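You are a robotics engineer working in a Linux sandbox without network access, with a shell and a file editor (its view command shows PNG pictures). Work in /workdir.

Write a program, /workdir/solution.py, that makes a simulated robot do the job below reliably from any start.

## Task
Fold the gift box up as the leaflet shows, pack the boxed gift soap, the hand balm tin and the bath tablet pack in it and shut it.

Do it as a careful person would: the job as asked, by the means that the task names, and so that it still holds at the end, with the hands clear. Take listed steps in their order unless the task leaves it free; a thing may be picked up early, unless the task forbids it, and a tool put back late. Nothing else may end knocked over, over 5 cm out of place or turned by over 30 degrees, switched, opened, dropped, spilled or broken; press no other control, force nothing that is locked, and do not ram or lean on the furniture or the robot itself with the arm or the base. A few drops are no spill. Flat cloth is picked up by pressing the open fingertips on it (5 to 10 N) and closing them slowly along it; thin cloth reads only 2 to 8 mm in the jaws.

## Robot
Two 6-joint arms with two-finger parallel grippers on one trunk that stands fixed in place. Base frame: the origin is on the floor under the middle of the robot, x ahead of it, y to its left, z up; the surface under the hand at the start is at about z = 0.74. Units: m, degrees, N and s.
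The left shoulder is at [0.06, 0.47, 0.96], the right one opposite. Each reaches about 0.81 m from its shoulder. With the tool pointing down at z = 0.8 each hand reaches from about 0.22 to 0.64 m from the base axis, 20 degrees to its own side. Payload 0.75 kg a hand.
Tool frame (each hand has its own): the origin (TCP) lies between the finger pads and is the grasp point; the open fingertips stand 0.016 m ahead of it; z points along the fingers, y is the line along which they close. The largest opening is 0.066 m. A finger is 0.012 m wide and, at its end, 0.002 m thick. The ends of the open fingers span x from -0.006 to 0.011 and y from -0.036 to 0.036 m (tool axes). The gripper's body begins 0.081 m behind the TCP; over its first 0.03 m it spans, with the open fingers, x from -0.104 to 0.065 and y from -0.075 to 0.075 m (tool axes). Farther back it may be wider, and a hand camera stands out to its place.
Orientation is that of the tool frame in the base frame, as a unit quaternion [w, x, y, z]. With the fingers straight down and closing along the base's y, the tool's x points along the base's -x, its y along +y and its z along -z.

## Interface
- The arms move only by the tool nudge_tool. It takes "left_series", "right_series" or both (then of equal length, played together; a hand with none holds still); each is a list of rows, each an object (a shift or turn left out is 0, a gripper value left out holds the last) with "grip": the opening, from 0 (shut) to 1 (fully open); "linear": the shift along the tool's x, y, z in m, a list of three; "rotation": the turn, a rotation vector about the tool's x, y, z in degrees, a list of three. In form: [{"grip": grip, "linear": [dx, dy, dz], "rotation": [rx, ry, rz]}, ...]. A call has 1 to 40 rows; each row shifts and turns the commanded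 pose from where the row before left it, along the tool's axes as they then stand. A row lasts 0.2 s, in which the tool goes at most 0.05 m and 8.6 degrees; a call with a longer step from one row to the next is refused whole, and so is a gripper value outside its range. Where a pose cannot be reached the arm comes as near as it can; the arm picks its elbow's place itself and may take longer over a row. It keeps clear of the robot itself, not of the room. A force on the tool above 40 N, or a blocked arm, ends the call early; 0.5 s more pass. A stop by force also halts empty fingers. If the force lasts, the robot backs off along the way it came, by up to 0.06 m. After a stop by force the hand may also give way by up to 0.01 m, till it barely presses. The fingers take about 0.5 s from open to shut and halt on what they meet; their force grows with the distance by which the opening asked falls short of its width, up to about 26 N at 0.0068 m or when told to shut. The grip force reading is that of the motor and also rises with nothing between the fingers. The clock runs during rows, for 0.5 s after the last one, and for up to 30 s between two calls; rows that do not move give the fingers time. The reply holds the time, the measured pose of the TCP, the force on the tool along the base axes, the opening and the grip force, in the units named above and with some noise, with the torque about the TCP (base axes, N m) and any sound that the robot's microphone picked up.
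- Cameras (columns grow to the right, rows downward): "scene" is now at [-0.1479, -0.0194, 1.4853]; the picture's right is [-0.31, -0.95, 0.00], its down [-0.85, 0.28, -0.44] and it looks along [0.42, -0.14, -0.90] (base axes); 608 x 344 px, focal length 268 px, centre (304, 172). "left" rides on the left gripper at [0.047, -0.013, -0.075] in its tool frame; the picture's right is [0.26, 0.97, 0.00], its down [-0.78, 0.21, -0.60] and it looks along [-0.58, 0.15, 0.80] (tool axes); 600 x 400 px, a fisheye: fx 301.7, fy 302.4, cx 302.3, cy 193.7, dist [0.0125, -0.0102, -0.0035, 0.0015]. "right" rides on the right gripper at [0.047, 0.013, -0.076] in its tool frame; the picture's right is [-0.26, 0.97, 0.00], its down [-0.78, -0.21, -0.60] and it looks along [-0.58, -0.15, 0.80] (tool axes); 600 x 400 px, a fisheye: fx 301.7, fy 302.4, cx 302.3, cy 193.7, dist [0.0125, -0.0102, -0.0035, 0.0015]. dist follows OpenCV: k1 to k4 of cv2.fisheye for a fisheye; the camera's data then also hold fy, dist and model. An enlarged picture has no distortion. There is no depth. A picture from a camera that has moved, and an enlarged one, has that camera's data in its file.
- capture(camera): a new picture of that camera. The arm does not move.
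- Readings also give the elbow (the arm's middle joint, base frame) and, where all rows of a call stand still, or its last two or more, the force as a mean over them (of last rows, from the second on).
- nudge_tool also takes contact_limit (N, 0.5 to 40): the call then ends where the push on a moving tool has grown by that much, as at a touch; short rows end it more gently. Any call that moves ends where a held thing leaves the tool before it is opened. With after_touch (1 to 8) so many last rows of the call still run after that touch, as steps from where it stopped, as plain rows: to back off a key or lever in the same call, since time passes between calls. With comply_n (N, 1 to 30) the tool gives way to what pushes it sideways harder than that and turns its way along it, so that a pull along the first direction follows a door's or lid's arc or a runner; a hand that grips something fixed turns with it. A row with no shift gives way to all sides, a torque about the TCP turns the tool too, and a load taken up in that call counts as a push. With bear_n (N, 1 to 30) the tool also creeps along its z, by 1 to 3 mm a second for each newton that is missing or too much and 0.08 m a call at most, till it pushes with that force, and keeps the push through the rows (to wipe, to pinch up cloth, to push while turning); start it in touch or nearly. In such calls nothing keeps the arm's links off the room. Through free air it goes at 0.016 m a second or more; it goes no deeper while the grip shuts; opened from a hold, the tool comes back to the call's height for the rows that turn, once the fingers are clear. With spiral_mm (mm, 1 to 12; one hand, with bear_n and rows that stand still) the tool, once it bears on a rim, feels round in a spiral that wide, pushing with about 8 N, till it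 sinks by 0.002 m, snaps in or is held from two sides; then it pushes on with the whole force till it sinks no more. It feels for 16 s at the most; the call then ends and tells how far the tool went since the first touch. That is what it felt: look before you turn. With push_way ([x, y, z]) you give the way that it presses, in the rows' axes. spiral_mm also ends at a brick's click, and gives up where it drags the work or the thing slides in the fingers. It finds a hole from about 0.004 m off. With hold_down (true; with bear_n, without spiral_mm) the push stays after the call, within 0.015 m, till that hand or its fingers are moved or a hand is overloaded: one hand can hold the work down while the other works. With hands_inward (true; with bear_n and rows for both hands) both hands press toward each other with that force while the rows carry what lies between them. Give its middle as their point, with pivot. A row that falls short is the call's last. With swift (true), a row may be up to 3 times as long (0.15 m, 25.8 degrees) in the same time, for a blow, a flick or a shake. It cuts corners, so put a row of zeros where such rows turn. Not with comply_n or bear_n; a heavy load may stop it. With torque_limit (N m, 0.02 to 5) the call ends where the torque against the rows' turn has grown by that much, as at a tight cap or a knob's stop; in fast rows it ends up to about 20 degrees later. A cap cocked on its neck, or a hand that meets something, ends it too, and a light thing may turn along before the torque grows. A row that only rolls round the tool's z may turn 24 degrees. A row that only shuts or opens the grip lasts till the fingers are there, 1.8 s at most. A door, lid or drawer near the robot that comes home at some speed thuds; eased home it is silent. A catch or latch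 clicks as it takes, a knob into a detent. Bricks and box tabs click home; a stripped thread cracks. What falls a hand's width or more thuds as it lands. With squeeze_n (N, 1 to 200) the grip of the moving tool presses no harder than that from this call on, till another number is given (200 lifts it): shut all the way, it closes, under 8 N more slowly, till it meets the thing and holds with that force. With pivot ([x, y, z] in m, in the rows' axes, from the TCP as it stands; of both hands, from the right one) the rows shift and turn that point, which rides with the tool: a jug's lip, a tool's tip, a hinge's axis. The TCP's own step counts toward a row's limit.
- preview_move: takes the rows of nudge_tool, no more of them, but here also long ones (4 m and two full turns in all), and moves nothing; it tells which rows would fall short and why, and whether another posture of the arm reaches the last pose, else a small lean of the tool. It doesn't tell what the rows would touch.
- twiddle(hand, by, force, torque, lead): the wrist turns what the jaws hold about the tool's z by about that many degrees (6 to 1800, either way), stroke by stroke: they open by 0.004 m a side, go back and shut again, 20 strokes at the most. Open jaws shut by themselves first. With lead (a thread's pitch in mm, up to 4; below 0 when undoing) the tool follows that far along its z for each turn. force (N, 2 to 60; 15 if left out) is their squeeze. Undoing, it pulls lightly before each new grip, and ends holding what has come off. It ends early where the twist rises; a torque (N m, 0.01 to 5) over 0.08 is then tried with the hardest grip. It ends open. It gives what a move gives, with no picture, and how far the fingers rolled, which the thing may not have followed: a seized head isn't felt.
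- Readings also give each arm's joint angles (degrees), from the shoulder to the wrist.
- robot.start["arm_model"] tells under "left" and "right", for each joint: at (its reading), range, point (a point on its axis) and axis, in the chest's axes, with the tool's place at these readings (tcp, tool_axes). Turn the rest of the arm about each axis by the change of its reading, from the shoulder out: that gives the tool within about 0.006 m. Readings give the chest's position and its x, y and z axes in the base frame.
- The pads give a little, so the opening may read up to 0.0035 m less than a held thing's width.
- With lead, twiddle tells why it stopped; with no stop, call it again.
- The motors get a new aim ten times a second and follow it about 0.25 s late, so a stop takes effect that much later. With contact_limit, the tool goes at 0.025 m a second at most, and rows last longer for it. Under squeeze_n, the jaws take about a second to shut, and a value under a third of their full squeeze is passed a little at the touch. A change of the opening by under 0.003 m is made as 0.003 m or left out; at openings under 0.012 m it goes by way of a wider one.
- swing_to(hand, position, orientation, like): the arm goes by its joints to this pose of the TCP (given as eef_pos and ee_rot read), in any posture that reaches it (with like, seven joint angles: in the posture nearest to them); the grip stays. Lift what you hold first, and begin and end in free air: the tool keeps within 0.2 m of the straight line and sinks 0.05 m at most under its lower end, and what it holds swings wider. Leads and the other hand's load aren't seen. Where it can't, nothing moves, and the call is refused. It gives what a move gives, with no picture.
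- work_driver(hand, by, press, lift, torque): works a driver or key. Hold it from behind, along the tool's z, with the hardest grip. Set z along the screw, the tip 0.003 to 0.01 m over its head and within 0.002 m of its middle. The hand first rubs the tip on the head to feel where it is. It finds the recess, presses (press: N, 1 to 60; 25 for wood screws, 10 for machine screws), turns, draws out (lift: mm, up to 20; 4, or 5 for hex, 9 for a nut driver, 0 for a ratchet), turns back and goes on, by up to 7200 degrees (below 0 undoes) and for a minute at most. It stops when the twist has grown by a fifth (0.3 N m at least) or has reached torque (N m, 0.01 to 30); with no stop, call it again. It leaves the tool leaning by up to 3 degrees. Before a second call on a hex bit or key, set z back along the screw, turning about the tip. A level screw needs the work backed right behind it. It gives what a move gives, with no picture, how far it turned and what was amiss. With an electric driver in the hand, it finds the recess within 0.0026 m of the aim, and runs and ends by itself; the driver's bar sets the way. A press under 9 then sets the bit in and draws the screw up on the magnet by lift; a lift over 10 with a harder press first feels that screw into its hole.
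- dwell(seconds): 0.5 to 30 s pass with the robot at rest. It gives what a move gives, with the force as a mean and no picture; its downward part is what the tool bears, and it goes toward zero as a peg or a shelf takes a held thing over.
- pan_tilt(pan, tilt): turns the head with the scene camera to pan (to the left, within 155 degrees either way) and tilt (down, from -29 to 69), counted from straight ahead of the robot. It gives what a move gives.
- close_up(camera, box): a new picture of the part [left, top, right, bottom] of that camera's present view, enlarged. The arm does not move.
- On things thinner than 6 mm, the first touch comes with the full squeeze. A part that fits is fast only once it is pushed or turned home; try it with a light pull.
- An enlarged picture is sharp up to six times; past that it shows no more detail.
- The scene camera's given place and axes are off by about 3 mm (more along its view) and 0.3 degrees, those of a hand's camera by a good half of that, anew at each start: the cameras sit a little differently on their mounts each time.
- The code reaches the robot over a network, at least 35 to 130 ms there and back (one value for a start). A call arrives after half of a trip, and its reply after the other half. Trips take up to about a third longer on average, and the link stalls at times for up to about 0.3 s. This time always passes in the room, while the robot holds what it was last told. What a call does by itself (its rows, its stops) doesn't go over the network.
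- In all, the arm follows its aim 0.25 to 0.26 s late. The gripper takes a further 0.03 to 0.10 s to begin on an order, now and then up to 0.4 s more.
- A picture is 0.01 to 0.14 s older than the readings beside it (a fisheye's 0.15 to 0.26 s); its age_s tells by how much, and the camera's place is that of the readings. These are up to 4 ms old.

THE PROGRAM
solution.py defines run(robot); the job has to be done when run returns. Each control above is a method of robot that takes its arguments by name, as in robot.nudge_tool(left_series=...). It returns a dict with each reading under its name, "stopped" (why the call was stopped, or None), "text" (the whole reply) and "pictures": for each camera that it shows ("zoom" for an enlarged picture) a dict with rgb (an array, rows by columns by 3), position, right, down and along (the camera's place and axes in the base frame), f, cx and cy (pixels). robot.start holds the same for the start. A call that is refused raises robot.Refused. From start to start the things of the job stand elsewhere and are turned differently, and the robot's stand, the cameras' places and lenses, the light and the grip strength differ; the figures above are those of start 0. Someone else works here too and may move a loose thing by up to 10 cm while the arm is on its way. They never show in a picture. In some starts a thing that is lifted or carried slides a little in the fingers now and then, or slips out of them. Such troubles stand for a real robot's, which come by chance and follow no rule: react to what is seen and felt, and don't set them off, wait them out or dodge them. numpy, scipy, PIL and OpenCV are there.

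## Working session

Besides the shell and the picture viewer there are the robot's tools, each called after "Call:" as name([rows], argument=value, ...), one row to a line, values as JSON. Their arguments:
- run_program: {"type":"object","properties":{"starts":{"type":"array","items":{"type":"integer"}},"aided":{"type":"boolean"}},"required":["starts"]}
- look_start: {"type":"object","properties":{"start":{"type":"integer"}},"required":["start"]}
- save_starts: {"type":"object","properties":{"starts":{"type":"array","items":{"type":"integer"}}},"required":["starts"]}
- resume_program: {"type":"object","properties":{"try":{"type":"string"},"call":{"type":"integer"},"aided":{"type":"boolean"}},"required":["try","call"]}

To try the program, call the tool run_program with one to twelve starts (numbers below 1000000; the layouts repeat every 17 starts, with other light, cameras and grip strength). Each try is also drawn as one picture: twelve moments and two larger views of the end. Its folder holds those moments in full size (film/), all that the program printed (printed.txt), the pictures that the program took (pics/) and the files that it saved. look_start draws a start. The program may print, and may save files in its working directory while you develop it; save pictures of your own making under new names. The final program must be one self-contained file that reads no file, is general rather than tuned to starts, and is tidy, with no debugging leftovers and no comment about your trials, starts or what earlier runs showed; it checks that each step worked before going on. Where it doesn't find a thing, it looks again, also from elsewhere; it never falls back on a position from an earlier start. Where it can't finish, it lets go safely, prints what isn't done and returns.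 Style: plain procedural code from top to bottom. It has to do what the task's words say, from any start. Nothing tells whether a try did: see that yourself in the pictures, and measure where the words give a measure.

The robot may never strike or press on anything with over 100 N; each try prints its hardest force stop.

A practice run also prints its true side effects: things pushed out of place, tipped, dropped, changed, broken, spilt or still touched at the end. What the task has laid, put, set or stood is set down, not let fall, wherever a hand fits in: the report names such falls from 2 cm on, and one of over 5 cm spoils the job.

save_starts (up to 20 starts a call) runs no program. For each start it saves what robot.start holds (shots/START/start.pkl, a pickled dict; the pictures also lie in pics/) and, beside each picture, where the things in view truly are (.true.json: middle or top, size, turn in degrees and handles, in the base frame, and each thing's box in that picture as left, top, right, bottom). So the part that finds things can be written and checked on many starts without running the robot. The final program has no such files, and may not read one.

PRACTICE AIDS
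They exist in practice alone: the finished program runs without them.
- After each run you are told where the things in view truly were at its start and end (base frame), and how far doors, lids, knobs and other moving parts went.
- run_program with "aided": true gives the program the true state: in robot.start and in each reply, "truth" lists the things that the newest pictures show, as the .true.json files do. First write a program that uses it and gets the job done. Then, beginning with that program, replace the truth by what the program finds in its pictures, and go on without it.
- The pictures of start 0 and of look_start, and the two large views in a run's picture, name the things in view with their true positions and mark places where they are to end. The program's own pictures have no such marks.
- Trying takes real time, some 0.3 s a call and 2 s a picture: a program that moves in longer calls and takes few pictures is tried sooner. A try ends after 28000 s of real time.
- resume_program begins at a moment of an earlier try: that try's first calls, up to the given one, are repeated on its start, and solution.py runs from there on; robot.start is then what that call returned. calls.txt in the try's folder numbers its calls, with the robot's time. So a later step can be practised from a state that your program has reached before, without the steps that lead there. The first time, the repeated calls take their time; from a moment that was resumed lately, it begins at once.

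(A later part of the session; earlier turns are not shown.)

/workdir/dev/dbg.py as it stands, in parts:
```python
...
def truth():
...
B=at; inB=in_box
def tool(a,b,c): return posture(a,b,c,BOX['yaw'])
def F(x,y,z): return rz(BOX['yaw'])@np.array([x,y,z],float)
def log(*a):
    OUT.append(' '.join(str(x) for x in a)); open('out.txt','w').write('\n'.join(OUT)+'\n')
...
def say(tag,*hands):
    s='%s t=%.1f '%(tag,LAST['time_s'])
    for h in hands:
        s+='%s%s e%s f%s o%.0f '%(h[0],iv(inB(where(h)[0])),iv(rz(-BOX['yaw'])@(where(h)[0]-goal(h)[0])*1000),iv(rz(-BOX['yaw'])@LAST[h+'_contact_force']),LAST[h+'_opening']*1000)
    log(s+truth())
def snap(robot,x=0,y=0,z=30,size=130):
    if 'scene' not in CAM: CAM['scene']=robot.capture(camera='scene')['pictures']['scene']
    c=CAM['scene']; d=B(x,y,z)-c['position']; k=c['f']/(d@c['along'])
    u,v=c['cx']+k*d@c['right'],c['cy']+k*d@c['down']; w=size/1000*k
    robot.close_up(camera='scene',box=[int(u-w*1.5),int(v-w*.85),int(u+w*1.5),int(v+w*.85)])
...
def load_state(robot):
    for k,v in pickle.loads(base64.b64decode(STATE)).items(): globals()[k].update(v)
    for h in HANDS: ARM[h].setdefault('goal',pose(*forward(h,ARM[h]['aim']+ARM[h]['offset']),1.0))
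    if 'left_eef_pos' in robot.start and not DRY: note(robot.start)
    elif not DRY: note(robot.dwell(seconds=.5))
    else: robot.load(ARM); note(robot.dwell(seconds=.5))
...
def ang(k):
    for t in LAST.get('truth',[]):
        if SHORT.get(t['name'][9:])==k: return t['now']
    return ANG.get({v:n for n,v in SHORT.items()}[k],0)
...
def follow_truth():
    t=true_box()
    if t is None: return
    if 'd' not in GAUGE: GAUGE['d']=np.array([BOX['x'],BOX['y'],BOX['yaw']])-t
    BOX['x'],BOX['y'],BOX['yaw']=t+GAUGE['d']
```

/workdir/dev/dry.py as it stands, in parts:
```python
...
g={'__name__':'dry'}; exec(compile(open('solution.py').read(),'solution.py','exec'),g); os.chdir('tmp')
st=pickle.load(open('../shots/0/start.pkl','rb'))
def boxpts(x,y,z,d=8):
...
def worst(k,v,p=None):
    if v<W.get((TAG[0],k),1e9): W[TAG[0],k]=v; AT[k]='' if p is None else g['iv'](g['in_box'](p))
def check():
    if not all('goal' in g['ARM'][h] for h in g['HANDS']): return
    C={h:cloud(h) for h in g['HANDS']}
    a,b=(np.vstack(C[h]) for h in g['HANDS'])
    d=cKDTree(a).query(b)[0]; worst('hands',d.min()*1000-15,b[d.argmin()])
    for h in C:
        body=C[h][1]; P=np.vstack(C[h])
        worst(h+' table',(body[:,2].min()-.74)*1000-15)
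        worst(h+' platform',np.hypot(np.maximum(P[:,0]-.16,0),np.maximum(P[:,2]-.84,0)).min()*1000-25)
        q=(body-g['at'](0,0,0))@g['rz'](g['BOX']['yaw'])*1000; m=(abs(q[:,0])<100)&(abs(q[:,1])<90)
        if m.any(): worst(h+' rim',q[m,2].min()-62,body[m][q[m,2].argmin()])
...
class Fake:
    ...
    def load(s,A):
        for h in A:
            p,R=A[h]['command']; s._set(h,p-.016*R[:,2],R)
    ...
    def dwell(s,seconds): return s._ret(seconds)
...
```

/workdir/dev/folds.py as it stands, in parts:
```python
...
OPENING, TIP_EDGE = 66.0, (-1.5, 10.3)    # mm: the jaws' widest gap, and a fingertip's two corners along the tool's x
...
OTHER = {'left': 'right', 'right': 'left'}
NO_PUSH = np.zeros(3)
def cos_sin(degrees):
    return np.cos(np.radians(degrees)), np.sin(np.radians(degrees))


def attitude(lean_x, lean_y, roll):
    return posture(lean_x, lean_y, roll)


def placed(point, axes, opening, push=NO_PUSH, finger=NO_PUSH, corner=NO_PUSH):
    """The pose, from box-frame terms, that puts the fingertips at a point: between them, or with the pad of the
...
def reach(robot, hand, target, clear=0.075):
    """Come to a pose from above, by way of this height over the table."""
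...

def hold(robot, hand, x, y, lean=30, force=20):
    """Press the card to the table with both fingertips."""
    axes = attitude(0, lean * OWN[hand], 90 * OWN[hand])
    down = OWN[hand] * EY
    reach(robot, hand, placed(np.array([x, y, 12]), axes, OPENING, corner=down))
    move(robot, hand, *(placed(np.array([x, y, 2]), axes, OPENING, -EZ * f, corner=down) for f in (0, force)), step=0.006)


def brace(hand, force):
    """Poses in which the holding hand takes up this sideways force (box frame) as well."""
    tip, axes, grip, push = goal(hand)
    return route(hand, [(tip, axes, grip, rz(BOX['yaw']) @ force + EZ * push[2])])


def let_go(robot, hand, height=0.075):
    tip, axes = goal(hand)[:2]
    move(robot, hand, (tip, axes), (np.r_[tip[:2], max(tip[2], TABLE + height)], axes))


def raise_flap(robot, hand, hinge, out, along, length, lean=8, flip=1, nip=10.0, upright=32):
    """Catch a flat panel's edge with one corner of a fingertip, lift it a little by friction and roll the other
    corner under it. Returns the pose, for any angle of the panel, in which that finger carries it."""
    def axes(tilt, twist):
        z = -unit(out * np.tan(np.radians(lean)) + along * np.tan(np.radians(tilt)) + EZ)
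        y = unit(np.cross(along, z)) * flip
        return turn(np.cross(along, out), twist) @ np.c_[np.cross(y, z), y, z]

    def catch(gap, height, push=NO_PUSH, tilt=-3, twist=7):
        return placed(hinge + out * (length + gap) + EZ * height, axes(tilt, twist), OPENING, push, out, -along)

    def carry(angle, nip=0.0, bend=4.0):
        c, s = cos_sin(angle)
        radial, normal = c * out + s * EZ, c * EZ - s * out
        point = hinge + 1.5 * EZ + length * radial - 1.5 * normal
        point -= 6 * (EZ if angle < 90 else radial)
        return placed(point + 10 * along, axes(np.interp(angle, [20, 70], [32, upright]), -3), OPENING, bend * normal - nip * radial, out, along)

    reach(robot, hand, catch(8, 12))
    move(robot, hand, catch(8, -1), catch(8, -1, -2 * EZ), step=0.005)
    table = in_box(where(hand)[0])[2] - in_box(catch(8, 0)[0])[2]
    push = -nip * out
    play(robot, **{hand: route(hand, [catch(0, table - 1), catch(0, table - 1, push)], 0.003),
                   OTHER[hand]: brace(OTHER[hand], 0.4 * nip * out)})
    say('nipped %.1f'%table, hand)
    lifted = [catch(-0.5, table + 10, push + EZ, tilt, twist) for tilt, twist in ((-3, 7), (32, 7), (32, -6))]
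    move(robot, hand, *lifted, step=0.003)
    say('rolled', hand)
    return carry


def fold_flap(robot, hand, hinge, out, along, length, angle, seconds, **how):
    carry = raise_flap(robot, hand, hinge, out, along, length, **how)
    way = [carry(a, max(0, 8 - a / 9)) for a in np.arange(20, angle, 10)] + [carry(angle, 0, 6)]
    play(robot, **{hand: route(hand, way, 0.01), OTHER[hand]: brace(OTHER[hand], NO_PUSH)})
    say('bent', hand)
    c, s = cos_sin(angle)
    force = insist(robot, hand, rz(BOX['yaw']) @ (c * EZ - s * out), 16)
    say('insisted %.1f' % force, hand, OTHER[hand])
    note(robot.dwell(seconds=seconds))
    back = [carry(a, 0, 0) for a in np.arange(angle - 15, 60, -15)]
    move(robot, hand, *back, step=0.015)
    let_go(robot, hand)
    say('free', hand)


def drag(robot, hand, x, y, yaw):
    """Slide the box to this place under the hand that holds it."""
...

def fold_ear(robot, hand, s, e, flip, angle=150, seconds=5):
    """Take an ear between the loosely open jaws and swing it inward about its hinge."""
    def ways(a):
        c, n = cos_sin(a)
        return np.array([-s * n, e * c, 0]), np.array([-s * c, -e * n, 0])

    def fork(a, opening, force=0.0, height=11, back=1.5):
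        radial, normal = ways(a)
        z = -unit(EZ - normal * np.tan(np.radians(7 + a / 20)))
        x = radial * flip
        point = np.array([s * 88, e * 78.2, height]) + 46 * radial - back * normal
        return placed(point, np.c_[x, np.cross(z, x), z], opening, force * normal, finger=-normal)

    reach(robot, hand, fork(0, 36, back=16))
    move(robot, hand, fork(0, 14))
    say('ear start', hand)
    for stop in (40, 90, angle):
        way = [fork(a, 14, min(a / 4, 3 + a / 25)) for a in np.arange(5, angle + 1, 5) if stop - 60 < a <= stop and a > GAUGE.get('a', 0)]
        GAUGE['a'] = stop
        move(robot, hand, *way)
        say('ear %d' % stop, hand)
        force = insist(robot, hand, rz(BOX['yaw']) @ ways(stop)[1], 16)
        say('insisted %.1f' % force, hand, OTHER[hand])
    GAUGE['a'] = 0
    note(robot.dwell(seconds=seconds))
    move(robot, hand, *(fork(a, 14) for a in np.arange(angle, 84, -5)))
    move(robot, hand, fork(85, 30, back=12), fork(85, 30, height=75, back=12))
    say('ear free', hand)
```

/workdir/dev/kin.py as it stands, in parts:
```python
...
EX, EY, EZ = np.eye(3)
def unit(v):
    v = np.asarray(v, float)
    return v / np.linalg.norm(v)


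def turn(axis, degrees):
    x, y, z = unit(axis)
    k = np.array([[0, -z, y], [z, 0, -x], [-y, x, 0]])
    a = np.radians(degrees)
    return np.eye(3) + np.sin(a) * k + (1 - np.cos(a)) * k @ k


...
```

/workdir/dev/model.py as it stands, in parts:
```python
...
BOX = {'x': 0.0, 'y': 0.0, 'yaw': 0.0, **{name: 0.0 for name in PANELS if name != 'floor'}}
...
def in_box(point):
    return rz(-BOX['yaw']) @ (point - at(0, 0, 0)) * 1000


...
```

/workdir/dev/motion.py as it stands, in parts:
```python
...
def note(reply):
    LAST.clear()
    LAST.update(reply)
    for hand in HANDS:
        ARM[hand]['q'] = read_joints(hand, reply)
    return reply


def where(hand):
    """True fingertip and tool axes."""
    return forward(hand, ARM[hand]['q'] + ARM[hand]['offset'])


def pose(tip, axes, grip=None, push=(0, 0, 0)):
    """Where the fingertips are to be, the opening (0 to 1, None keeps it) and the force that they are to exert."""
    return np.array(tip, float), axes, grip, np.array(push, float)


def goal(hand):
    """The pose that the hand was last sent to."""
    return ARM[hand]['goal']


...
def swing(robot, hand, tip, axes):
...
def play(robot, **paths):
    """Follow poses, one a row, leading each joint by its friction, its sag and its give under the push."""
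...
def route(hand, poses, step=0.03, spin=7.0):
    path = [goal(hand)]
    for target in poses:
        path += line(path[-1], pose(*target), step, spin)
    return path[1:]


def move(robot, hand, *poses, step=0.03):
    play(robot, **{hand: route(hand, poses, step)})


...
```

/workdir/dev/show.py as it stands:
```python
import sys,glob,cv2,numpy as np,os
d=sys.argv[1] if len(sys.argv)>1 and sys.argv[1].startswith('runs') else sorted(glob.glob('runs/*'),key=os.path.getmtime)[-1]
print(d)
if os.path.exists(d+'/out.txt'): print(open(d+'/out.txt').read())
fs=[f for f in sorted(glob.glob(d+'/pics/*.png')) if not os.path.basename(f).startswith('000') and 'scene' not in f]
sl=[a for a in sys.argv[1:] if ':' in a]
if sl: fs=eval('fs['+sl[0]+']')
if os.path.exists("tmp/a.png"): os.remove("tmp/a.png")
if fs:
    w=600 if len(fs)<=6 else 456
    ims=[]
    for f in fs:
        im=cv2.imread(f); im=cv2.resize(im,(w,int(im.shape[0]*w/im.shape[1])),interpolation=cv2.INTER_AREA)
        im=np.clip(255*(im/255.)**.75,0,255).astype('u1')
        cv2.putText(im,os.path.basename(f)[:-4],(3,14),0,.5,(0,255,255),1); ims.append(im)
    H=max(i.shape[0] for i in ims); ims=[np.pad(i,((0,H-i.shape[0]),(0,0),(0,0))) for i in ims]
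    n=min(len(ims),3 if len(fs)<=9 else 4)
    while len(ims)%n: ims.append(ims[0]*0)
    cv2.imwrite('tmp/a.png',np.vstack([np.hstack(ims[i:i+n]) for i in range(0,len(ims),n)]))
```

```bash
cd /workdir && cat > dev/e8.py <<'E'
def trial(robot, hand, hinge, out, along, length, lean, flip, nip, twist0, down, stepwise, tilt1=35):
    def axes(tilt, twist):
        z = -unit(out * np.tan(np.radians(lean)) + along * np.tan(np.radians(tilt)) + EZ)
        y = unit(np.cross(along, z)) * flip
        return turn(np.cross(along, out), twist) @ np.c_[np.cross(y, z), y, z]
    def catch(gap, height, push=NO_PUSH, tilt=-3, twist=twist0):
        return placed(hinge + out * (length + gap) + EZ * (height+11.8*max(0,np.sin(np.radians(tilt)))), axes(tilt, twist), OPENING, push, out, -along)
    def tell(tag):
        tip,R=where(hand); fy=np.sign(R[:,1]@F(*out))*.0335*R[:,1]
        cs=sorted([inB(tip+fy+R[:,0]*x/1000) for x in TIP_EDGE],key=lambda c:c@along)
        d=cs[1]-cs[0]
        log('  %s A%s B%s tw%.0f lean%.0f L=%.1f'%(tag,cs[0],cs[1],np.degrees(np.arctan2(d@out,d@along)),np.degrees(np.arcsin(-R[:,2]@F(*out))),ang('L')),truth())
    log('trial',lean,nip,twist0,down,stepwise)
    reach(robot, hand, catch(8, 12), .02)
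    move(robot, hand, catch(8, -1), catch(8, -1, -2 * EZ), step=0.005)
    table = in_box(where(hand)[0])[2] - in_box(catch(8, 0)[0])[2]
    push = -nip * out - down*EZ
    play(robot, **{hand: route(hand, [catch(0, table - 1), catch(0, table - 1, push)], 0.003), OTHER[hand]: brace(OTHER[hand], 0.4 * nip * out)})
    tell('nipped')
    way=[catch(-0.5, table, push, tilt, twist) for tilt, twist in ((10,twist0),(22,twist0),(tilt1, twist0), (tilt1, -2))]+[catch(-1,table+8,push+(down+2)*EZ,tilt1,-2)]
    if stepwise:
        for w in way: move(robot,hand,w,step=.003); tell('step')
    else:
        move(robot,hand,*way,step=.003); tell('all')
    tip,R=goal(hand)[:2]
    play(robot,**{hand:route(hand,[(tip,R),(tip+F(*out)*.015+EZ*.008,R)],.01),OTHER[hand]:brace(OTHER[hand],NO_PUSH)}); follow_truth()
def run(robot):
    load_state(robot); follow_truth()
    let_go(robot,'right',.01); hold(robot,'right',25,-50)
    a=(robot,'left',np.array([-86.5,55,0]),-EX,-EY,52.8)
    reach(robot,'left',pose(B(-110,50,80),tool(-8,0,-90)))
    trial(*a,8,1,10,14,1,True)
    trial(*a,8,1,10,14,1,False)
    trial(*a,8,1,8,14,0,False)
    trial(*a,8,1,8,7,2,False)
    trial(*a,4,1,12,14,2,False)
E
./mk e8 028 74.1
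```

```text
resume 028_start9 call ['52'] 74.1
  NEAR before end {'hands': '-9(-50,-66,97)', 'left platform': '-25', 'left rim': '-25(-98,-85,37)'}
dry ok: calls 35 pictures 0 time 66
```

```bash
cd /workdir && python3 - <<'P'
import pickle
print(pickle.load(open('shots/0/start.pkl','rb')).keys())
s=open('/workdir/dev/dry.py').read()
s=s.replace("worst(h+' platform',np.hypot(np.maximum(P[:,0]-.16,0),np.maximum(P[:,2]-.84,0)).min()*1000-25)","d=np.hypot(np.maximum(P[:,0]-.16,0),np.maximum(P[:,2]-.84,0)); worst(h+' platform',d.min()*1000-25,P[d.argmin()])")
open('/workdir/dev/dry.py','w').write(s)
P
./mk e8 028 74.1
```

```text
dict_keys(['stopped', 'text', 'time_s', 'left_eef_pos', 'left_ee_rot', 'left_contact_force', 'left_ft_torque', 'left_opening', 'left_grasp_force', 'left_joint angles', 'left_elbow', 'right_eef_pos', 'right_ee_rot', 'right_contact_force', 'right_ft_torque', 'right_opening', 'right_grasp_force', 'right_joint angles', 'right_elbow', 'chest position', 'chest axes', 'head pan, tilt', 'pictures', 'arm_model'])
resume 028_start9 call ['52'] 74.1
  NEAR before end {'hands': '-9(-50,-66,97)', 'left platform': '-25(-206,42,100)', 'left rim': '-25(-98,-85,37)'}
dry ok: calls 35 pictures 0 time 66
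```

Call:
resume_program(try="028_start9", call=52, aided=true)

```text
start 9: the program ran to its end; ended at 140 s after 34 calls; force stops 0; side effects: gift is still touched; picture: runs/029_start9/film.png
truly, at the start (base frame, m): gift box middle [0.376, 0.08, 0.741], turned 3.0 degrees; boxed gift soap middle [0.308, -0.243, 0.751], turned 0.0 degrees; gift box inside top [0.376, 0.082, 0.743], turned 3.0 degrees; hand balm tin middle [0.596, -0.162, 0.75], turned -147.0 degrees; bath tablet pack middle [0.437, -0.194, 0.75], turned 147.0 degrees; gift box inner wall middle [0.386, -0.087, 0.741], turned to -0.0 degrees (shut 90.0, open 0.0); gift box left side middle [0.263, 0.073, 0.741], turned to -0.0 degrees (shut 90.0, open 0.0); gift box left front ear middle [0.27, -0.034, 0.741], turned to -0.0 degrees (shut 90.0, open 0.0); gift box wall top middle [0.384, -0.058, 0.741], turned to -0.0 degrees (shut 90.0, open 0.0); gift box left back ear middle [0.257, 0.181, 0.741], turned to 0.0 degrees (shut 90.0, open 0.0); gift box front wall middle [0.383, -0.028, 0.741], turned to -0.0 degrees (shut 90.0, open 0.0); gift box back wall middle [0.37, 0.188, 0.741], turned to -0.0 degrees (shut 90.0, open 0.0); gift box right front ear middle [0.495, -0.021, 0.741], turned to -0.0 degrees (shut 90.0, open 0.0); gift box right side middle [0.489, 0.087, 0.741], turned to -0.0 degrees (shut 90.0, open 0.0); gift box left lid wing middle [0.262, 0.288, 0.741], turned to 0.0 degrees (shut 90.0, open 0.0); gift box right back ear middle [0.483, 0.194, 0.741], turned to 0.0 degrees (shut 90.0, open 0.0)
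truly, at the end (base frame, m): gift box middle [0.416, 0.062, 0.741], turned -8.0 degrees; boxed gift soap middle [0.308, -0.243, 0.751], turned 0.0 degrees; gift box inside top [0.416, 0.063, 0.743], turned -8.0 degrees; hand balm tin middle [0.596, -0.162, 0.75], turned -147.0 degrees; bath tablet pack middle [0.437, -0.194, 0.75], turned 147.0 degrees; gift box left side middle [0.304, 0.078, 0.742], turned to 1.0 degrees (shut 90.0, open 0.0); gift box front wall middle [0.401, -0.045, 0.742], turned to 0.1 degrees (shut 90.0, open 0.0); gift box left back ear middle [0.319, 0.184, 0.742], turned to 0.0 degrees (shut 90.0, open 0.0); gift box right front ear middle [0.493, -0.058, 0.767], turned to -0.7 degrees (shut 90.0, open 0.0); gift box right side middle [0.508, 0.049, 0.768], turned to 77.1 degrees (shut 90.0, open 0.0); gift box wall top middle [0.396, -0.075, 0.742], turned to -0.0 degrees (shut 90.0, open 0.0); gift box inner wall middle [0.392, -0.104, 0.742], turned to -0.0 degrees (shut 90.0, open 0.0); gift box left front ear middle [0.289, -0.029, 0.742], turned to 0.1 degrees (shut 90.0, open 0.0); gift box back wall middle [0.431, 0.169, 0.741], turned to 0.0 degrees (shut 90.0, open 0.0); gift box right back ear middle [0.523, 0.155, 0.767], turned to -0.7 degrees (shut 90.0, open 0.0); gift box left lid wing middle [0.345, 0.289, 0.742], turned to 0.0 degrees (shut 90.0, open 0.0)
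truly, parts that move: gift box inner wall turns from 90 (shut) to 0 (open) degrees: -0 at the start, -0 to -0 on the way, -0 at the end; gift box left side turns from 90 (shut) to 0 (open) degrees: -0 at the start, -0 to 13.6 on the way, 1 at the end; gift box left front ear turns from 90 (shut) to 0 (open) degrees: -0 at the start, -0 to 0.1 on the way, 0.1 at the end; gift box wall top turns from 90 (shut) to 0 (open) degrees: -0 at the start, -0 to -0 on the way, -0 at the end; gift box left back ear turns from 90 (shut) to 0 (open) degrees: 0 at the start, 0 to 0 on the way, 0 at the end; gift box front wall turns from 90 (shut) to 0 (open) degrees: -0 at the start, -0 to 0.1 on the way, 0.1 at the end; gift box back wall turns from 90 (shut) to 0 (open) degrees: -0 at the start, -0 to -0 on the way, 0 at the end; gift box right front ear turns from 90 (shut) to 0 (open) degrees: -0 at the start, -0.7 to -0 on the way, -0.7 at the end
```

```bash
cd /workdir && python3 dev/show.py
```

```text
runs/029_start9
trial 8 10 14 1 True
  nipped A[-139.    54.1   -0.3] B[-142.    42.7    0.3] tw15 lean7 L=0.0 box=395,61,1 y3 t0
  step A[-135.3   56.7    2. ] B[-137.8   45.3    0. ] tw12 lean11 L=2.2 box=398,61,1 y2 t0 L=2
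  step A[-134.9   56.8    4.6] B[-136.8   46.     0.2] tw10 lean13 L=4.8 L=5
  step A[-134.9   56.6    7. ] B[-136.2   46.9    0.4] tw8 lean15 L=7.0 L=7
  step A[-135.4   57.1    7.2] B[-134.3   47.5    0.4] tw-7 lean7 L=7.0 
  step A[-134.4   57.5   11.5] B[-133.2   48.     4.7] tw-7 lean6 L=11.7 box=399,61,1 y1 t0 L=12
trial 8 10 14 1 False
  nipped A[-138.2   54.    -0.5] B[-141.1   42.6    0. ] tw14 lean7 L=0.9 box=400,62,1 y1 t0 L=1
  all A[-131.9   59.6   11.2] B[-130.6   50.1    4.4] tw-8 lean6 L=12.6 box=404,62,1 y-2 t0 L=13
trial 8 8 14 0 False
  nipped A[-138.5   54.    -0.3] B[-141.4   42.5    0.3] tw14 lean7 L=0.6 box=405,62,1 y-2 t0 L=1
  all A[-136.6   55.8    9.8] B[-135.4   46.2    3.1] tw-7 lean6 L=11.2 box=406,62,1 y-3 t0 L=11
trial 8 8 7 2 False
  nipped A[-139.5   53.5   -0.4] B[-141.2   41.8    0.1] tw8 lean7 L=0.9 box=407,62,1 y-3 t0 L=1
  all A[-136.3   56.3   12.1] B[-135.1   46.6    5.3] tw-7 lean6 L=13.6 box=409,62,1 y-4 t0 L=14
trial 4 12 14 2 False
  nipped A[-138.4   54.3   -0.3] B[-141.4   42.9    0.3] tw14 lean3 L=-0.0 box=409,62,1 y-5 t0 L=-0
  all A[-129.4   62.3   10.4] B[-128.6   52.7    3.4] tw-5 lean3 L=10.8 box=416,62,2 y-8 t0 L=11
```

```bash
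cd /workdir && python3 - <<'P'
s=open('/workdir/dev/folds.py').read()
s=s.replace("nip=10.0, upright","nip=8.5, upright")
s=s.replace("""    def catch(gap, height, push=NO_PUSH, tilt=-3, twist=7):
        return placed(hinge + out * (length + gap) + EZ * height, axes(tilt, twist), OPENING, push, out, -along)
""","""    def catch(gap, height, push=NO_PUSH, tilt=-3, twist=14):
        height += np.ptp(TIP_EDGE) * max(0, cos_sin(tilt)[1])
        return placed(hinge + out * (length + gap) + EZ * height, axes(tilt, twist), OPENING, push, out, -along)
""")
s=s.replace("    push = -nip * out\n","    push = -nip * out - EZ\n")
s=s.replace("lifted = [catch(-0.5, table + 10, push + EZ, tilt, twist) for tilt, twist in ((-3, 7), (32, 7), (32, -6))]","lifted = [catch(-0.5, table, push, tilt, twist) for tilt, twist in ((12, 14), (34, 14), (34, 0))]")
s=s.replace("[32, upright]), -3)","[32, upright]), 0)")
s=s.replace("carry(angle, 0, 6)]","carry(angle, 0, 4)]")
s=s.replace("min(a / 4, 3 + a / 25)","min(a / 8, 3)")
open('/workdir/dev/folds.py','w').write(s)
P
cat > dev/e7.py <<'E'
def run(robot):
    load_state(robot); BOX.update(x=.393,y=.061,yaw=3); follow_truth()
    let_go(robot,'right',.01); hold(robot,'right',25,-50)
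    fold_flap(robot,'left',np.array([-86.5,55,0]),-EX,-EY,52.8,137,8,flip=1,upright=3)
    follow_truth(); let_go(robot,'right')
    swing(robot,'left',B(0,100,80),tool(0,25,90))
    swing(robot,'right',B(-90,-120,80),tool(-7,0,-90))
    hold(robot,'left',0,100,30)
    fold_ear(robot,'right',-1,-1,-1); follow_truth()
    snap(robot)
E
./mk e7 028 74.1
```

```text
resume 028_start9 call ['52'] 74.1
  NEAR before nipped -1.0 {'left platform': '-4(-210,35,103)'}
  NEAR before rolled {'hands': '-3(-50,-66,97)', 'left platform': '-5(-215,-33,82)', 'left rim': '-18(-96,-86,44)'}
  NEAR before bent {'hands': '-2(-50,-84,129)', 'left rim': '-9(-96,-86,53)'}
dry ok: calls 27 pictures 1 time 57
```

Call:
resume_program(try="028_start9", call=52, aided=true)

```text
start 9: the program crashed; ended at 140 s after 34 calls; force stops 0; side effects: gift back is still touched; gift left front ear is still touched; picture: runs/030_start9/film.png
truly, at the start (base frame, m): gift box middle [0.376, 0.08, 0.741], turned 3.0 degrees; boxed gift soap middle [0.308, -0.243, 0.751], turned 0.0 degrees; gift box inside top [0.376, 0.082, 0.743], turned 3.0 degrees; hand balm tin middle [0.596, -0.162, 0.75], turned -147.0 degrees; bath tablet pack middle [0.437, -0.194, 0.75], turned 147.0 degrees; gift box inner wall middle [0.386, -0.087, 0.741], turned to -0.0 degrees (shut 90.0, open 0.0); gift box left side middle [0.263, 0.073, 0.741], turned to -0.0 degrees (shut 90.0, open 0.0); gift box left front ear middle [0.27, -0.034, 0.741], turned to -0.0 degrees (shut 90.0, open 0.0); gift box wall top middle [0.384, -0.058, 0.741], turned to -0.0 degrees (shut 90.0, open 0.0); gift box left back ear middle [0.257, 0.181, 0.741], turned to 0.0 degrees (shut 90.0, open 0.0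); gift box front wall middle [0.383, -0.028, 0.741], turned to -0.0 degrees (shut 90.0, open 0.0); gift box back wall middle [0.37, 0.188, 0.741], turned to -0.0 degrees (shut 90.0, open 0.0); gift box right front ear middle [0.495, -0.021, 0.741], turned to -0.0 degrees (shut 90.0, open 0.0); gift box right side middle [0.489, 0.087, 0.741], turned to -0.0 degrees (shut 90.0, open 0.0); gift box left lid wing middle [0.262, 0.288, 0.741], turned to 0.0 degrees (shut 90.0, open 0.0); gift box right back ear middle [0.483, 0.194, 0.741], turned to 0.0 degrees (shut 90.0, open 0.0)
truly, at the end (base frame, m): gift box middle [0.399, 0.06, 0.741], turned 1.0 degrees; boxed gift soap middle [0.308, -0.243, 0.751], turned 0.0 degrees; gift box inside top [0.399, 0.062, 0.743], turned 1.0 degrees; hand balm tin middle [0.596, -0.162, 0.75], turned -147.0 degrees; bath tablet pack middle [0.437, -0.194, 0.75], turned 147.0 degrees; gift box back wall middle [0.398, 0.169, 0.741], turned to -0.0 degrees (shut 90.0, open 0.0); gift box left front ear middle [0.333, -0.004, 0.773], turned to 118.8 degrees (shut 90.0, open 0.0); gift box left side middle [0.307, 0.059, 0.767], turned to 76.8 degrees (shut 90.0, open 0.0); gift box front wall middle [0.401, -0.048, 0.742], turned to 0.0 degrees (shut 90.0, open 0.0); gift box right back ear middle [0.491, 0.169, 0.767], turned to -0.7 degrees (shut 90.0, open 0.0); gift box left back ear middle [0.306, 0.167, 0.767], turned to 0.0 degrees (shut 90.0, open 0.0); gift box wall top middle [0.401, -0.078, 0.742], turned to -0.0 degrees (shut 90.0, open 0.0); gift box lid middle [0.397, 0.272, 0.741], turned to 0.0 degrees (shut 90.0, open 0.0); gift box inner wall middle [0.401, -0.107, 0.742], turned to -0.0 degrees (shut 90.0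, open 0.0); gift box right side middle [0.492, 0.061, 0.768], turned to 77.2 degrees (shut 90.0, open 0.0); gift box right front ear middle [0.493, -0.046, 0.767], turned to -0.7 degrees (shut 90.0, open 0.0)
truly, parts that move: gift box inner wall turns from 90 (shut) to 0 (open) degrees: -0 at the start, -0 to -0 on the way, -0 at the end; gift box left side turns from 90 (shut) to 0 (open) degrees: -0 at the start, -0 to 131.9 on the way, 76.8 at the end; gift box left front ear turns from 90 (shut) to 0 (open) degrees: -0 at the start, -0 to 144.5 on the way, 118.8 at the end; gift box wall top turns from 90 (shut) to 0 (open) degrees: -0 at the start, -0 to -0 on the way, -0 at the end; gift box left back ear turns from 90 (shut) to 0 (open) degrees: 0 at the start, 0 to 0 on the way, 0 at the end; gift box front wall turns from 90 (shut) to 0 (open) degrees: -0 at the start, -0 to 0.1 on the way, 0 at the end; gift box back wall turns from 90 (shut) to 0 (open) degrees: -0 at the start, -0 to -0 on the way, -0 at the end; gift box right front ear turns from 90 (shut) to 0 (open) degrees: -0 at the start, -0.7 to -0 on the way, -0.7 at the end
Traceback (most recent call last):
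  File "solution.py", line 772, in run
    fold_ear(robot,'right',-1,-1,-1); follow_truth()
    ~~~~~~~~^^^^^^^^^^^^^^^^^^^^^^^^
  File "solution.py", line 698, in fold_ear
    move(robot, hand, *(fork(a, 14) for a in np.arange(angle, 84, -5)))
    ~~~~^^^^^^^^^^^^^^^^^^^^^^^^^^^^^^^^^^^^^^^^^^^^^^^^^^^^^^^^^^^^^^^
  File "solution.py", line 236, in move
    play(robot, **{hand: route(hand, poses, step)})
    ~~~~^^^^^^^^^^^^^^^^^^^^^^^^^^^^^^^^^^^^^^^^^^^
  File "solution.py", line 216, in play
    raise Trouble(reply['stopped'])
<run_path>.Trouble: stopped in row 7 (right hand): the held thing left the tool; the commanded pose is now the measured one
```

```bash
cd /workdir && python3 dev/show.py
```

```text
runs/030_start9
nipped -0.1 t=85.9 l(-110,35,5) e(0,-2,1) f(-11,4,5) o66 box=395,61,1 y3 t0
rolled t=88.5 l(-104,46,6) e(1,-1,1) f(-14,12,4) o66 box=397,61,1 y2 t0 L=7
bent t=91.9 l(-17,46,42) e(3,-1,2) f(-6,4,4) o66 box=400,63,1 y1 t0 L=131
insisted 4.0 t=91.9 l(-17,46,42) e(3,-1,2) f(-6,4,4) o66 r(30,-49,3) e(5,0,1) f(-4,-2,20) o66 
free t=103.5 l(-79,46,74) e(0,-1,-1) f(0,0,-5) o66 L=78
ear start t=114.9 r(-83,-128,12) e(-1,1,0) f(-5,-6,3) o14 box=401,62,1 y1 t0 lf=4
ear 40 t=117.1 r(-49,-110,15) e(3,3,3) f(-6,-7,3) o14 lf=49 L=79
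insisted -3.6 t=120.5 r(-51,-113,12) e(0,0,0) f(0,-1,2) o14 l(4,98,2) e(4,0,0) f(1,0,19) o66 lf=43
ear 90 t=123.8 r(-40,-68,15) e(-2,4,3) f(-6,-8,2) o14 lf=98 L=77
insisted -0.7 t=125.4 r(-36,-74,12) e(1,-1,-1) f(-7,-8,2) o14 l(4,98,2) e(4,0,0) f(0,-1,19) o66 lf=89
ear 150 t=129.1 r(-68,-29,11) e(-1,2,-2) f(-3,-7,1) o21 box=400,62,1 y1 t0 lf=144 L=69
insisted 1.6 t=132.3 r(-68,-29,11) e(-1,3,-2) f(-1,-2,-1) o21 l(3,98,2) e(3,-1,0) f(-3,0,18) o66 
  !! stopped in row 7 (right hand): the held thing left the tool; the commanded pose is now the measured one
```

```bash
cd /workdir && python3 - <<'P'
s=open('/workdir/dev/folds.py').read()
s=s[:s.index('def fold_ear')]
s+='''def fold_ear(robot, hand, s, e, angle=152, seconds=6):
    """Take an ear between the loosely open jaws and swing it inward about its hinge."""
    def ways(a):
        c, n = cos_sin(a)
        return np.array([-s * n, e * c, 0]), np.array([-s * c, -e * n, 0])

    def fork(a, opening, force=0.0, height=26, back=1.5):
        radial, normal = ways(a)
        z = -unit(EZ - normal * np.tan(np.radians(np.interp(a, [0, 150], [8, -4]))))
        x = radial * s
        point = np.array([s * 92, e * 78.2, height]) + 45 * radial - back * normal
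        return placed(point, np.c_[x, np.cross(z, x), z], opening, force * normal, finger=-normal)

    reach(robot, hand, fork(0, 40, back=21))
    move(robot, hand, fork(0, 13), *(fork(a, 13, 0.7) for a in np.arange(7, angle + 1, 5)))
    say('ear bent', hand)
    note(robot.dwell(seconds=seconds))
    move(robot, hand, *(fork(a, 16) for a in np.arange(angle - 10, 90, -5)), fork(85, 30, back=14),
         fork(85, 30, height=78, back=14))
    say('ear free', hand)


def fold_front(robot, hand, x=-20):
    """Raise the front wall, roll the inner wall over the ears and squeeze it home."""
    carry = raise_flap(robot, hand, np.array([x - 10, -81.6, 0]) + 15 * EX, -EY, EX, 110.4, flip=-1, nip=5, upright=0)
    way = [carry(a, max(0, 4 - a / 12), 1.5, 6 + a / 8) for a in np.arange(12, 109, 6)]
    play(robot, **{hand: route(hand, way, 0.012), OTHER[hand]: brace(OTHER[hand], NO_PUSH)})
    say('wall up', hand)
    move(robot, hand, *(carry(a, 0, 0, 18) for a in (90, 75, 60, 45)))
    say('wall free', hand)

    def inner(y, z, lean, opening, push=NO_PUSH):
        return placed(np.array([x, y, z]), attitude(0, -lean, 180), opening, push, finger=EY)

    def rolled(a):
        c, s = cos_sin(a)
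        y, z = -75 + 34 * c - 2 * s, 54 + 34 * s + 2 * c
        lean = np.interp(a, [-70, -15], [0, 25])
        return inner(y, z, lean, 50 if a > 0 else (y + 84.5) / cos_sin(lean)[0], np.array([0, 1, 0]))

    reach(robot, hand, inner(-175, 80, 25, 50), 0.125)
    move(robot, hand, inner(-130, 84, 25, 50), inner(-85, 88, 25, 50, 3 * EY), step=0.012)
    say('pushed', hand)
    for stop in (45, 0, -45, -80):
        move(robot, hand, *(rolled(a) for a in np.arange(stop + 30, stop - 1, -7.5)), step=0.008)
        say('rolled %d' % stop, hand)
    snap(robot)
    move(robot, hand, inner(-78, 18, 0, 0), inner(-78, 18, 0, 0))
    say('squeezed', hand)
    note(robot.dwell(seconds=1))
    move(robot, hand, inner(-63, 18, 0, 30), inner(-63, 18, 0, 30), inner(-63, 80, 0, 30))
    say('front free', hand)
'''
s=s.replace("def carry(angle, nip=0.0, bend=4.0):","def carry(angle, nip=0.0, bend=4.0, depth=6.0):").replace("point -= 6 * (","point -= depth * (")
open('/workdir/dev/folds.py','w').write(s)
P
cat > dev/e7.py <<'E'
def run(robot):
    load_state(robot); follow_truth(); let_go(robot,'right')
    swing(robot,'left',B(0,100,80),tool(0,25,90))
    swing(robot,'right',B(-90,-120,80),tool(-7,0,-90))
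    hold(robot,'left',0,100,30)
    fold_ear(robot,'right',-1,-1); follow_truth()
    drag(robot,'left',.355,.04,0); say('drag','left'); follow_truth()
    swing(robot,'right',B(90,-120,80),tool(7,0,90))
    fold_ear(robot,'right',1,-1); follow_truth()
    let_go(robot,'left')
    swing(robot,'right',B(0,-110,80),tool(0,-30,-90))
    hold(robot,'right',0,-110,30)
    swing(robot,'left',B(90,120,80),tool(7,0,-90))
    fold_ear(robot,'left',1,1); follow_truth()
    drag(robot,'right',.385,.04,0); say('drag','right'); follow_truth()
    swing(robot,'left',B(-90,120,80),tool(-7,0,90))
    fold_ear(robot,'left',-1,1); follow_truth()
    let_go(robot,'right')
    swing(robot,'right',B(0,-170,80),tool(0,-8,180))
    swing(robot,'left',B(20,10,80),tool(0,25,90))
    hold(robot,'left',20,10,25); follow_truth(); say('ready','left')
    snap(robot)
    fold_front(robot,'right',-35)
    snap(robot)
E
./mk e7 030 103.5
```

```text
resume 030_start9 call ['64'] 103.5
joints_for:169 < play:202 < move:236 < fold_ear:687 < run:796 < <module>:74 Trouble('the right hand cannot reach [0.423, -0.005, 0.766] [51.8 70.1 24.7  0.5 88.2 98.8]')
DRY FAILED
```

```bash
cd /workdir && python3 - <<'P'
s=open('/workdir/dev/folds.py').read()
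s=s.replace("np.radians(np.interp(a, [0, 150], [8, -4]))","np.radians(8)").replace("fork(0, 13), *(fork(a, 13, 0.7)","fork(0, 16), *(fork(a, 16, 0.7)").replace("*(fork(a, 16) for a in np.arange(angle - 10","*(fork(a, 20) for a in np.arange(angle - 10")
open('/workdir/dev/folds.py','w').write(s)
P
sed -i "s/drag(robot,'left',.355,.04,0)/drag(robot,'left',.35,.04,0)/" dev/e7.py; ./mk e7 030 103.5
```

```text
resume 030_start9 call ['64'] 103.5
  NEAR before wall up {'hands': '-10(-20,13,98)'}
  NEAR before wall free {'hands': '-7(-13,-10,129)'}
  NEAR before rolled -45 {'hands': '-7(-7,-12,131)'}
  NEAR before rolled -80 {'hands': '-13(-7,-9,116)'}
  NEAR before squeezed {'hands': '-13(-7,-3,127)'}
  NEAR before front free {'hands': '-14(-7,-3,129)'}
dry ok: calls 57 pictures 3 time 136
```

```bash
cd /workdir && python3 - <<'P'
s=open('/workdir/dev/folds.py').read()
s=s.replace("lean=30, force=20):","lean=30, force=20, opening=OPENING):").replace("axes, OPENING, corner=down))","axes, opening, corner=down))").replace("axes, OPENING, -EZ * f, corner=down)","axes, opening, -EZ * f, corner=down)")
s=s.replace("np.array([x - 10, -81.6, 0]) + 15 * EX","np.array([x - 10, -81.6, 0])").replace("110.4, flip","113.4, flip")
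open('/workdir/dev/folds.py','w').write(s)
P
sed -i "s/hold(robot,'left',20,10,25)/hold(robot,'left',35,10,25,20,40)/; s/fold_front(robot,'right',-35)/fold_front(robot,'right',-45)/" dev/e7.py; ./mk e7 030 103.5
```

```text
resume 030_start9 call ['64'] 103.5
  NEAR before wall up {'hands': '-8(-45,14,101)'}
dry ok: calls 57 pictures 3 time 136
```

Call:
resume_program(try="030_start9", call=64, aided=true)

```text
start 9: the program crashed; ended at 236 s after 49 calls; force stops 0; side effects: gift is still touched; picture: runs/031_start9/film.png
truly, at the start (base frame, m): gift box middle [0.376, 0.08, 0.741], turned 3.0 degrees; boxed gift soap middle [0.308, -0.243, 0.751], turned 0.0 degrees; gift box inside top [0.376, 0.082, 0.743], turned 3.0 degrees; hand balm tin middle [0.596, -0.162, 0.75], turned -147.0 degrees; bath tablet pack middle [0.437, -0.194, 0.75], turned 147.0 degrees; gift box inner wall middle [0.386, -0.087, 0.741], turned to -0.0 degrees (shut 90.0, open 0.0); gift box left side middle [0.263, 0.073, 0.741], turned to -0.0 degrees (shut 90.0, open 0.0); gift box left front ear middle [0.27, -0.034, 0.741], turned to -0.0 degrees (shut 90.0, open 0.0); gift box wall top middle [0.384, -0.058, 0.741], turned to -0.0 degrees (shut 90.0, open 0.0); gift box left back ear middle [0.257, 0.181, 0.741], turned to 0.0 degrees (shut 90.0, open 0.0); gift box front wall middle [0.383, -0.028, 0.741], turned to -0.0 degrees (shut 90.0, open 0.0); gift box back wall middle [0.37, 0.188, 0.741], turned to -0.0 degrees (shut 90.0, open 0.0); gift box right front ear middle [0.495, -0.021, 0.741], turned to -0.0 degrees (shut 90.0, open 0.0); gift box right side middle [0.489, 0.087, 0.741], turned to -0.0 degrees (shut 90.0, open 0.0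); gift box left lid wing middle [0.262, 0.288, 0.741], turned to 0.0 degrees (shut 90.0, open 0.0); gift box right back ear middle [0.483, 0.194, 0.741], turned to 0.0 degrees (shut 90.0, open 0.0)
truly, at the end (base frame, m): gift box middle [0.384, 0.043, 0.741], turned 1.0 degrees; boxed gift soap middle [0.308, -0.243, 0.751], turned 0.0 degrees; gift box inside top [0.384, 0.044, 0.743], turned 1.0 degrees; hand balm tin middle [0.596, -0.162, 0.75], turned -147.0 degrees; bath tablet pack middle [0.437, -0.194, 0.75], turned 147.0 degrees; gift box right side middle [0.48, 0.045, 0.766], turned to 69.5 degrees (shut 90.0, open 0.0); gift box right back ear middle [0.451, 0.123, 0.777], turned to 89.4 degrees (shut 90.0, open 0.0); gift box inner wall middle [0.388, -0.098, 0.804], turned to 1.4 degrees (shut 90.0, open 0.0); gift box back wall middle [0.382, 0.151, 0.741], turned to 0.0 degrees (shut 90.0, open 0.0); gift box right front ear middle [0.455, -0.035, 0.777], turned to 88.7 degrees (shut 90.0, open 0.0); gift box wall top middle [0.387, -0.078, 0.782], turned to 1.4 degrees (shut 90.0, open 0.0); gift box left front ear middle [0.32, -0.038, 0.775], turned to 88.8 degrees (shut 90.0, open 0.0); gift box left back ear middle [0.316, 0.12, 0.775], turned to 89.4 degrees (shut 90.0, open 0.0); gift box front wall middle [0.387, -0.057, 0.761], turned to 46.0 degrees (shut 90.0, open 0.0); gift box left side middle [0.29, 0.041, 0.767], turned to 72.9 degrees (shut 90.0, open 0.0); gift box lid middle [0.38, 0.254, 0.741], turned to -0.0 degrees (shut 90.0, open 0.0)
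truly, parts that move: gift box inner wall turns from 90 (shut) to 0 (open) degrees: -0 at the start, -0 to 11.9 on the way, 1.4 at the end; gift box left side turns from 90 (shut) to 0 (open) degrees: -0 at the start, -0 to 131.9 on the way, 72.9 at the end; gift box left front ear turns from 90 (shut) to 0 (open) degrees: -0 at the start, -0 to 151.2 on the way, 88.8 at the end; gift box wall top turns from 90 (shut) to 0 (open) degrees: -0 at the start, -0 to 14.2 on the way, 1.4 at the end; gift box left back ear turns from 90 (shut) to 0 (open) degrees: 0 at the start, 0 to 152.2 on the way, 89.4 at the end; gift box front wall turns from 90 (shut) to 0 (open) degrees: -0 at the start, -0 to 96.8 on the way, 46 at the end; gift box back wall turns from 90 (shut) to 0 (open) degrees: -0 at the start, -0.1 to -0 on the way, 0 at the end; gift box right front ear turns from 90 (shut) to 0 (open) degrees: -0 at the start, -0.7 to 150.9 on the way, 88.7 at the end
Traceback (most recent call last):
  File "solution.py", line 810, in run
    fold_front(robot,'right',-45)
    ~~~~~~~~~~^^^^^^^^^^^^^^^^^^^
  File "solution.py", line 713, in fold_front
    reach(robot, hand, inner(-175, 80, 25, 50), 0.125)
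    ~~~~~^^^^^^^^^^^^^^^^^^^^^^^^^^^^^^^^^^^^^^^^^^^^^
  File "solution.py", line 587, in reach
    move(robot, hand, (over, target[1], target[2]), target, step=0.04)
    ~~~~^^^^^^^^^^^^^^^^^^^^^^^^^^^^^^^^^^^^^^^^^^^^^^^^^^^^^^^^^^^^^^
  File "solution.py", line 236, in move
    play(robot, **{hand: route(hand, poses, step)})
    ~~~~^^^^^^^^^^^^^^^^^^^^^^^^^^^^^^^^^^^^^^^^^^^
  File "solution.py", line 202, in play
    q = joints_for(hand, tip, axes)
  File "solution.py", line 169, in joints_for
    raise Trouble('the %s hand cannot reach %s %s' % (hand, np.round(tip, 3).tolist(), q))
<run_path>.Trouble: the right hand cannot reach [0.335, -0.156, 0.809] [  38.8   18.6  118.6   38.2   32.8 -173.1]
```

```bash
cd /workdir && python3 dev/show.py
```

```text
runs/031_start9
ear bent t=120.6 r(-75,-31,28) e(0,0,1) f(-7,-12,2) o16 lf=151 L=73
ear free t=131.0 r(-42,-80,78) e(1,1,-2) f(0,-1,-5) o30 lf=89
drag force -1.4367280980913733
drag t=137.5 l(3,99,3) e(-6,-1,0) f(-1,-2,14) o66 box=362,41,2 y1 t0
ear bent t=147.9 r(81,-41,29) e(1,-1,2) f(-10,-13,2) o16 box=362,41,1 y1 t0 rf=151 R=68
ear free t=158.2 r(51,-82,77) e(0,-2,-3) f(1,-1,-4) o30 rf=89
ear bent t=175.8 l(80,38,27) e(1,-1,0) f(-7,8,2) o16 box=362,41,2 y1 t0 rb=152 R=70
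ear free t=186.2 l(54,80,77) e(3,0,-3) f(0,0,-4) o30 rb=90
drag force 5.999999999999999
drag t=189.4 r(1,-108,3) e(1,3,1) f(-2,3,17) o66 box=384,43,2 y1 t0
ear bent t=199.9 l(-76,30,26) e(-1,-2,-1) f(-4,7,2) o16 lb=152 L=74
ear free t=210.3 l(-43,81,80) e(0,0,-1) f(0,1,-5) o30 lb=89
ready t=220.9 l(36,10,2) e(1,1,-1) f(-1,0,21) o40 box=384,43,1 y1 t0
nipped 0.3 t=225.8 r(-44,-166,5) e(2,-2,1) f(-6,-13,5) o66 
rolled t=228.4 r(-51,-164,11) e(2,-3,0) f(-8,-13,2) o66 I=1 T=1 F=3
wall up t=232.7 r(-54,-22,97) e(1,-1,2) f(-6,-13,1) o66 I=12 lf=119 rf=111 T=14 L=73 F=97
wall free t=234.2 r(-54,-128,72) e(1,2,2) f(-6,-6,0) o66 I=1 T=1 lf=89 F=46 rf=89
```

```bash
cd /workdir && python3 - <<'P'
s=open('/workdir/dev/folds.py').read()
s=s.replace("""    say('wall free', hand)

""","""    say('wall free', hand)
    let_go(robot, hand, 0.13)


def roll_inner(robot, hand, x=-45):
""").replace("attitude(0, -lean, 180)","attitude(0, -lean, 0)")
s=s.replace("    reach(robot, hand, inner(-175, 80, 25, 50), 0.125)\n","    swing(robot, hand, *inner(-170, 150, 25, 50)[:2])\n    move(robot, hand, inner(-170, 80, 25, 50))\n")
open('/workdir/dev/folds.py','w').write(s)
P
cat > dev/e8.py <<'E'
def run(robot):
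    load_state(robot); follow_truth(); let_go(robot,'right',.13)
    roll_inner(robot,'right',-45)
    snap(robot)
E
./mk e8 031 234.2
```

```text
resume 031_start9 call ['112'] 234.2
dry ok: calls 14 pictures 2 time 18
```

Call:
resume_program(try="031_start9", call=112, aided=true)

```text
start 9: the program ran to its end; ended at 255 s after 13 calls; force stops 0; side effects: gift is still touched; gift inner is still touched; picture: runs/032_start9/film.png
truly, at the start (base frame, m): gift box middle [0.376, 0.08, 0.741], turned 3.0 degrees; boxed gift soap middle [0.308, -0.243, 0.751], turned 0.0 degrees; gift box inside top [0.376, 0.082, 0.743], turned 3.0 degrees; hand balm tin middle [0.596, -0.162, 0.75], turned -147.0 degrees; bath tablet pack middle [0.437, -0.194, 0.75], turned 147.0 degrees; gift box inner wall middle [0.386, -0.087, 0.741], turned to -0.0 degrees (shut 90.0, open 0.0); gift box left side middle [0.263, 0.073, 0.741], turned to -0.0 degrees (shut 90.0, open 0.0); gift box left front ear middle [0.27, -0.034, 0.741], turned to -0.0 degrees (shut 90.0, open 0.0); gift box wall top middle [0.384, -0.058, 0.741], turned to -0.0 degrees (shut 90.0, open 0.0); gift box left back ear middle [0.257, 0.181, 0.741], turned to 0.0 degrees (shut 90.0, open 0.0); gift box front wall middle [0.383, -0.028, 0.741], turned to -0.0 degrees (shut 90.0, open 0.0); gift box back wall middle [0.37, 0.188, 0.741], turned to -0.0 degrees (shut 90.0, open 0.0); gift box right front ear middle [0.495, -0.021, 0.741], turned to -0.0 degrees (shut 90.0, open 0.0); gift box right side middle [0.489, 0.087, 0.741], turned to -0.0 degrees (shut 90.0, open 0.0); gift box left lid wing middle [0.262, 0.288, 0.741], turned to 0.0 degrees (shut 90.0,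 open 0.0); gift box right back ear middle [0.483, 0.194, 0.741], turned to 0.0 degrees (shut 90.0, open 0.0)
truly, at the end (base frame, m): gift box middle [0.385, 0.043, 0.741], turned 1.0 degrees; boxed gift soap middle [0.308, -0.243, 0.751], turned 0.0 degrees; gift box inside top [0.385, 0.044, 0.743], turned 1.0 degrees; hand balm tin middle [0.596, -0.162, 0.75], turned -147.0 degrees; bath tablet pack middle [0.437, -0.194, 0.75], turned 147.0 degrees; gift box inner wall middle [0.386, -0.03, 0.808], turned to 1.8 degrees (shut 90.0, open 0.0); gift box wall top middle [0.387, -0.055, 0.793], turned to 78.5 degrees (shut 90.0, open 0.0); gift box left front ear middle [0.313, -0.031, 0.778], turned to 101.9 degrees (shut 90.0, open 0.0); gift box right side middle [0.484, 0.045, 0.765], turned to 62.1 degrees (shut 90.0, open 0.0); gift box right back ear middle [0.456, 0.123, 0.779], turned to 89.4 degrees (shut 90.0, open 0.0); gift box front wall middle [0.387, -0.049, 0.766], turned to 68.9 degrees (shut 90.0, open 0.0); gift box right front ear middle [0.46, -0.028, 0.778], turned to 101.9 degrees (shut 90.0, open 0.0); gift box back wall middle [0.382, 0.151, 0.741], turned to 0.0 degrees (shut 90.0, open 0.0); gift box left side middle [0.286, 0.041, 0.765], turned to 62.5 degrees (shut 90.0, open 0.0); gift box left back ear middle [0.31, 0.12, 0.779], turned to 89.4 degrees (shut 90.0, open 0.0); gift box lid middle [0.38, 0.254, 0.741], turned to -0.0 degrees (shut 90.0, open 0.0)
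truly, parts that move: gift box inner wall turns from 90 (shut) to 0 (open) degrees: -0 at the start, -0.4 to 12.3 on the way, 1.8 at the end; gift box left side turns from 90 (shut) to 0 (open) degrees: -0 at the start, -0 to 77.6 on the way, 62.5 at the end; gift box left front ear turns from 90 (shut) to 0 (open) degrees: -0 at the start, -0 to 171.4 on the way, 101.9 at the end; gift box wall top turns from 90 (shut) to 0 (open) degrees: -0 at the start, -0 to 130 on the way, 78.5 at the end; gift box left back ear turns from 90 (shut) to 0 (open) degrees: 0 at the start, 0 to 152.2 on the way, 89.4 at the end; gift box front wall turns from 90 (shut) to 0 (open) degrees: -0 at the start, -0 to 108.2 on the way, 68.9 at the end; gift box back wall turns from 90 (shut) to 0 (open) degrees: -0 at the start, -0.1 to -0 on the way, 0 at the end; gift box right front ear turns from 90 (shut) to 0 (open) degrees: -0 at the start, -0.7 to 171.4 on the way, 101.9 at the end
```

```bash
cd /workdir && python3 dev/show.py
```

```text
runs/032_start9
pushed t=241.7 r(-40,-105,78) e(0,3,1) f(-5,-9,1) o50 box=385,43,1 y1 t0 I=3 T=3 lf=91 F=91 rf=91
rolled 45 t=243.7 r(-40,-75,71) e(1,0,2) f(-6,-10,3) o49 I=11 T=14 R=68 F=104 lf=146 rf=141 L=70
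rolled 0 t=246.0 r(-40,-58,52) e(1,5,7) f(-5,-6,6) o47 T=49 I=12 F=106 R=65 rf=144 L=66
rolled -45 t=247.8 r(-39,-56,40) e(1,11,12) f(-3,-4,8) o36 T=82 I=11 F=108 lf=162 R=63 rf=162 L=63
rolled -80 t=249.9 r(-39,-64,36) e(1,12,16) f(4,9,9) o19 T=123 F=107 I=3 lf=171 R=60 rf=171 L=60
squeezed t=251.0 r(-39,-66,37) e(1,12,19) f(3,7,11) o18 T=130 F=104 I=-0
front free t=254.4 r(-40,-79,77) e(0,-1,-3) f(0,-1,-4) o30 I=2 T=79 lf=105 R=62 F=69 rf=105 L=62
```

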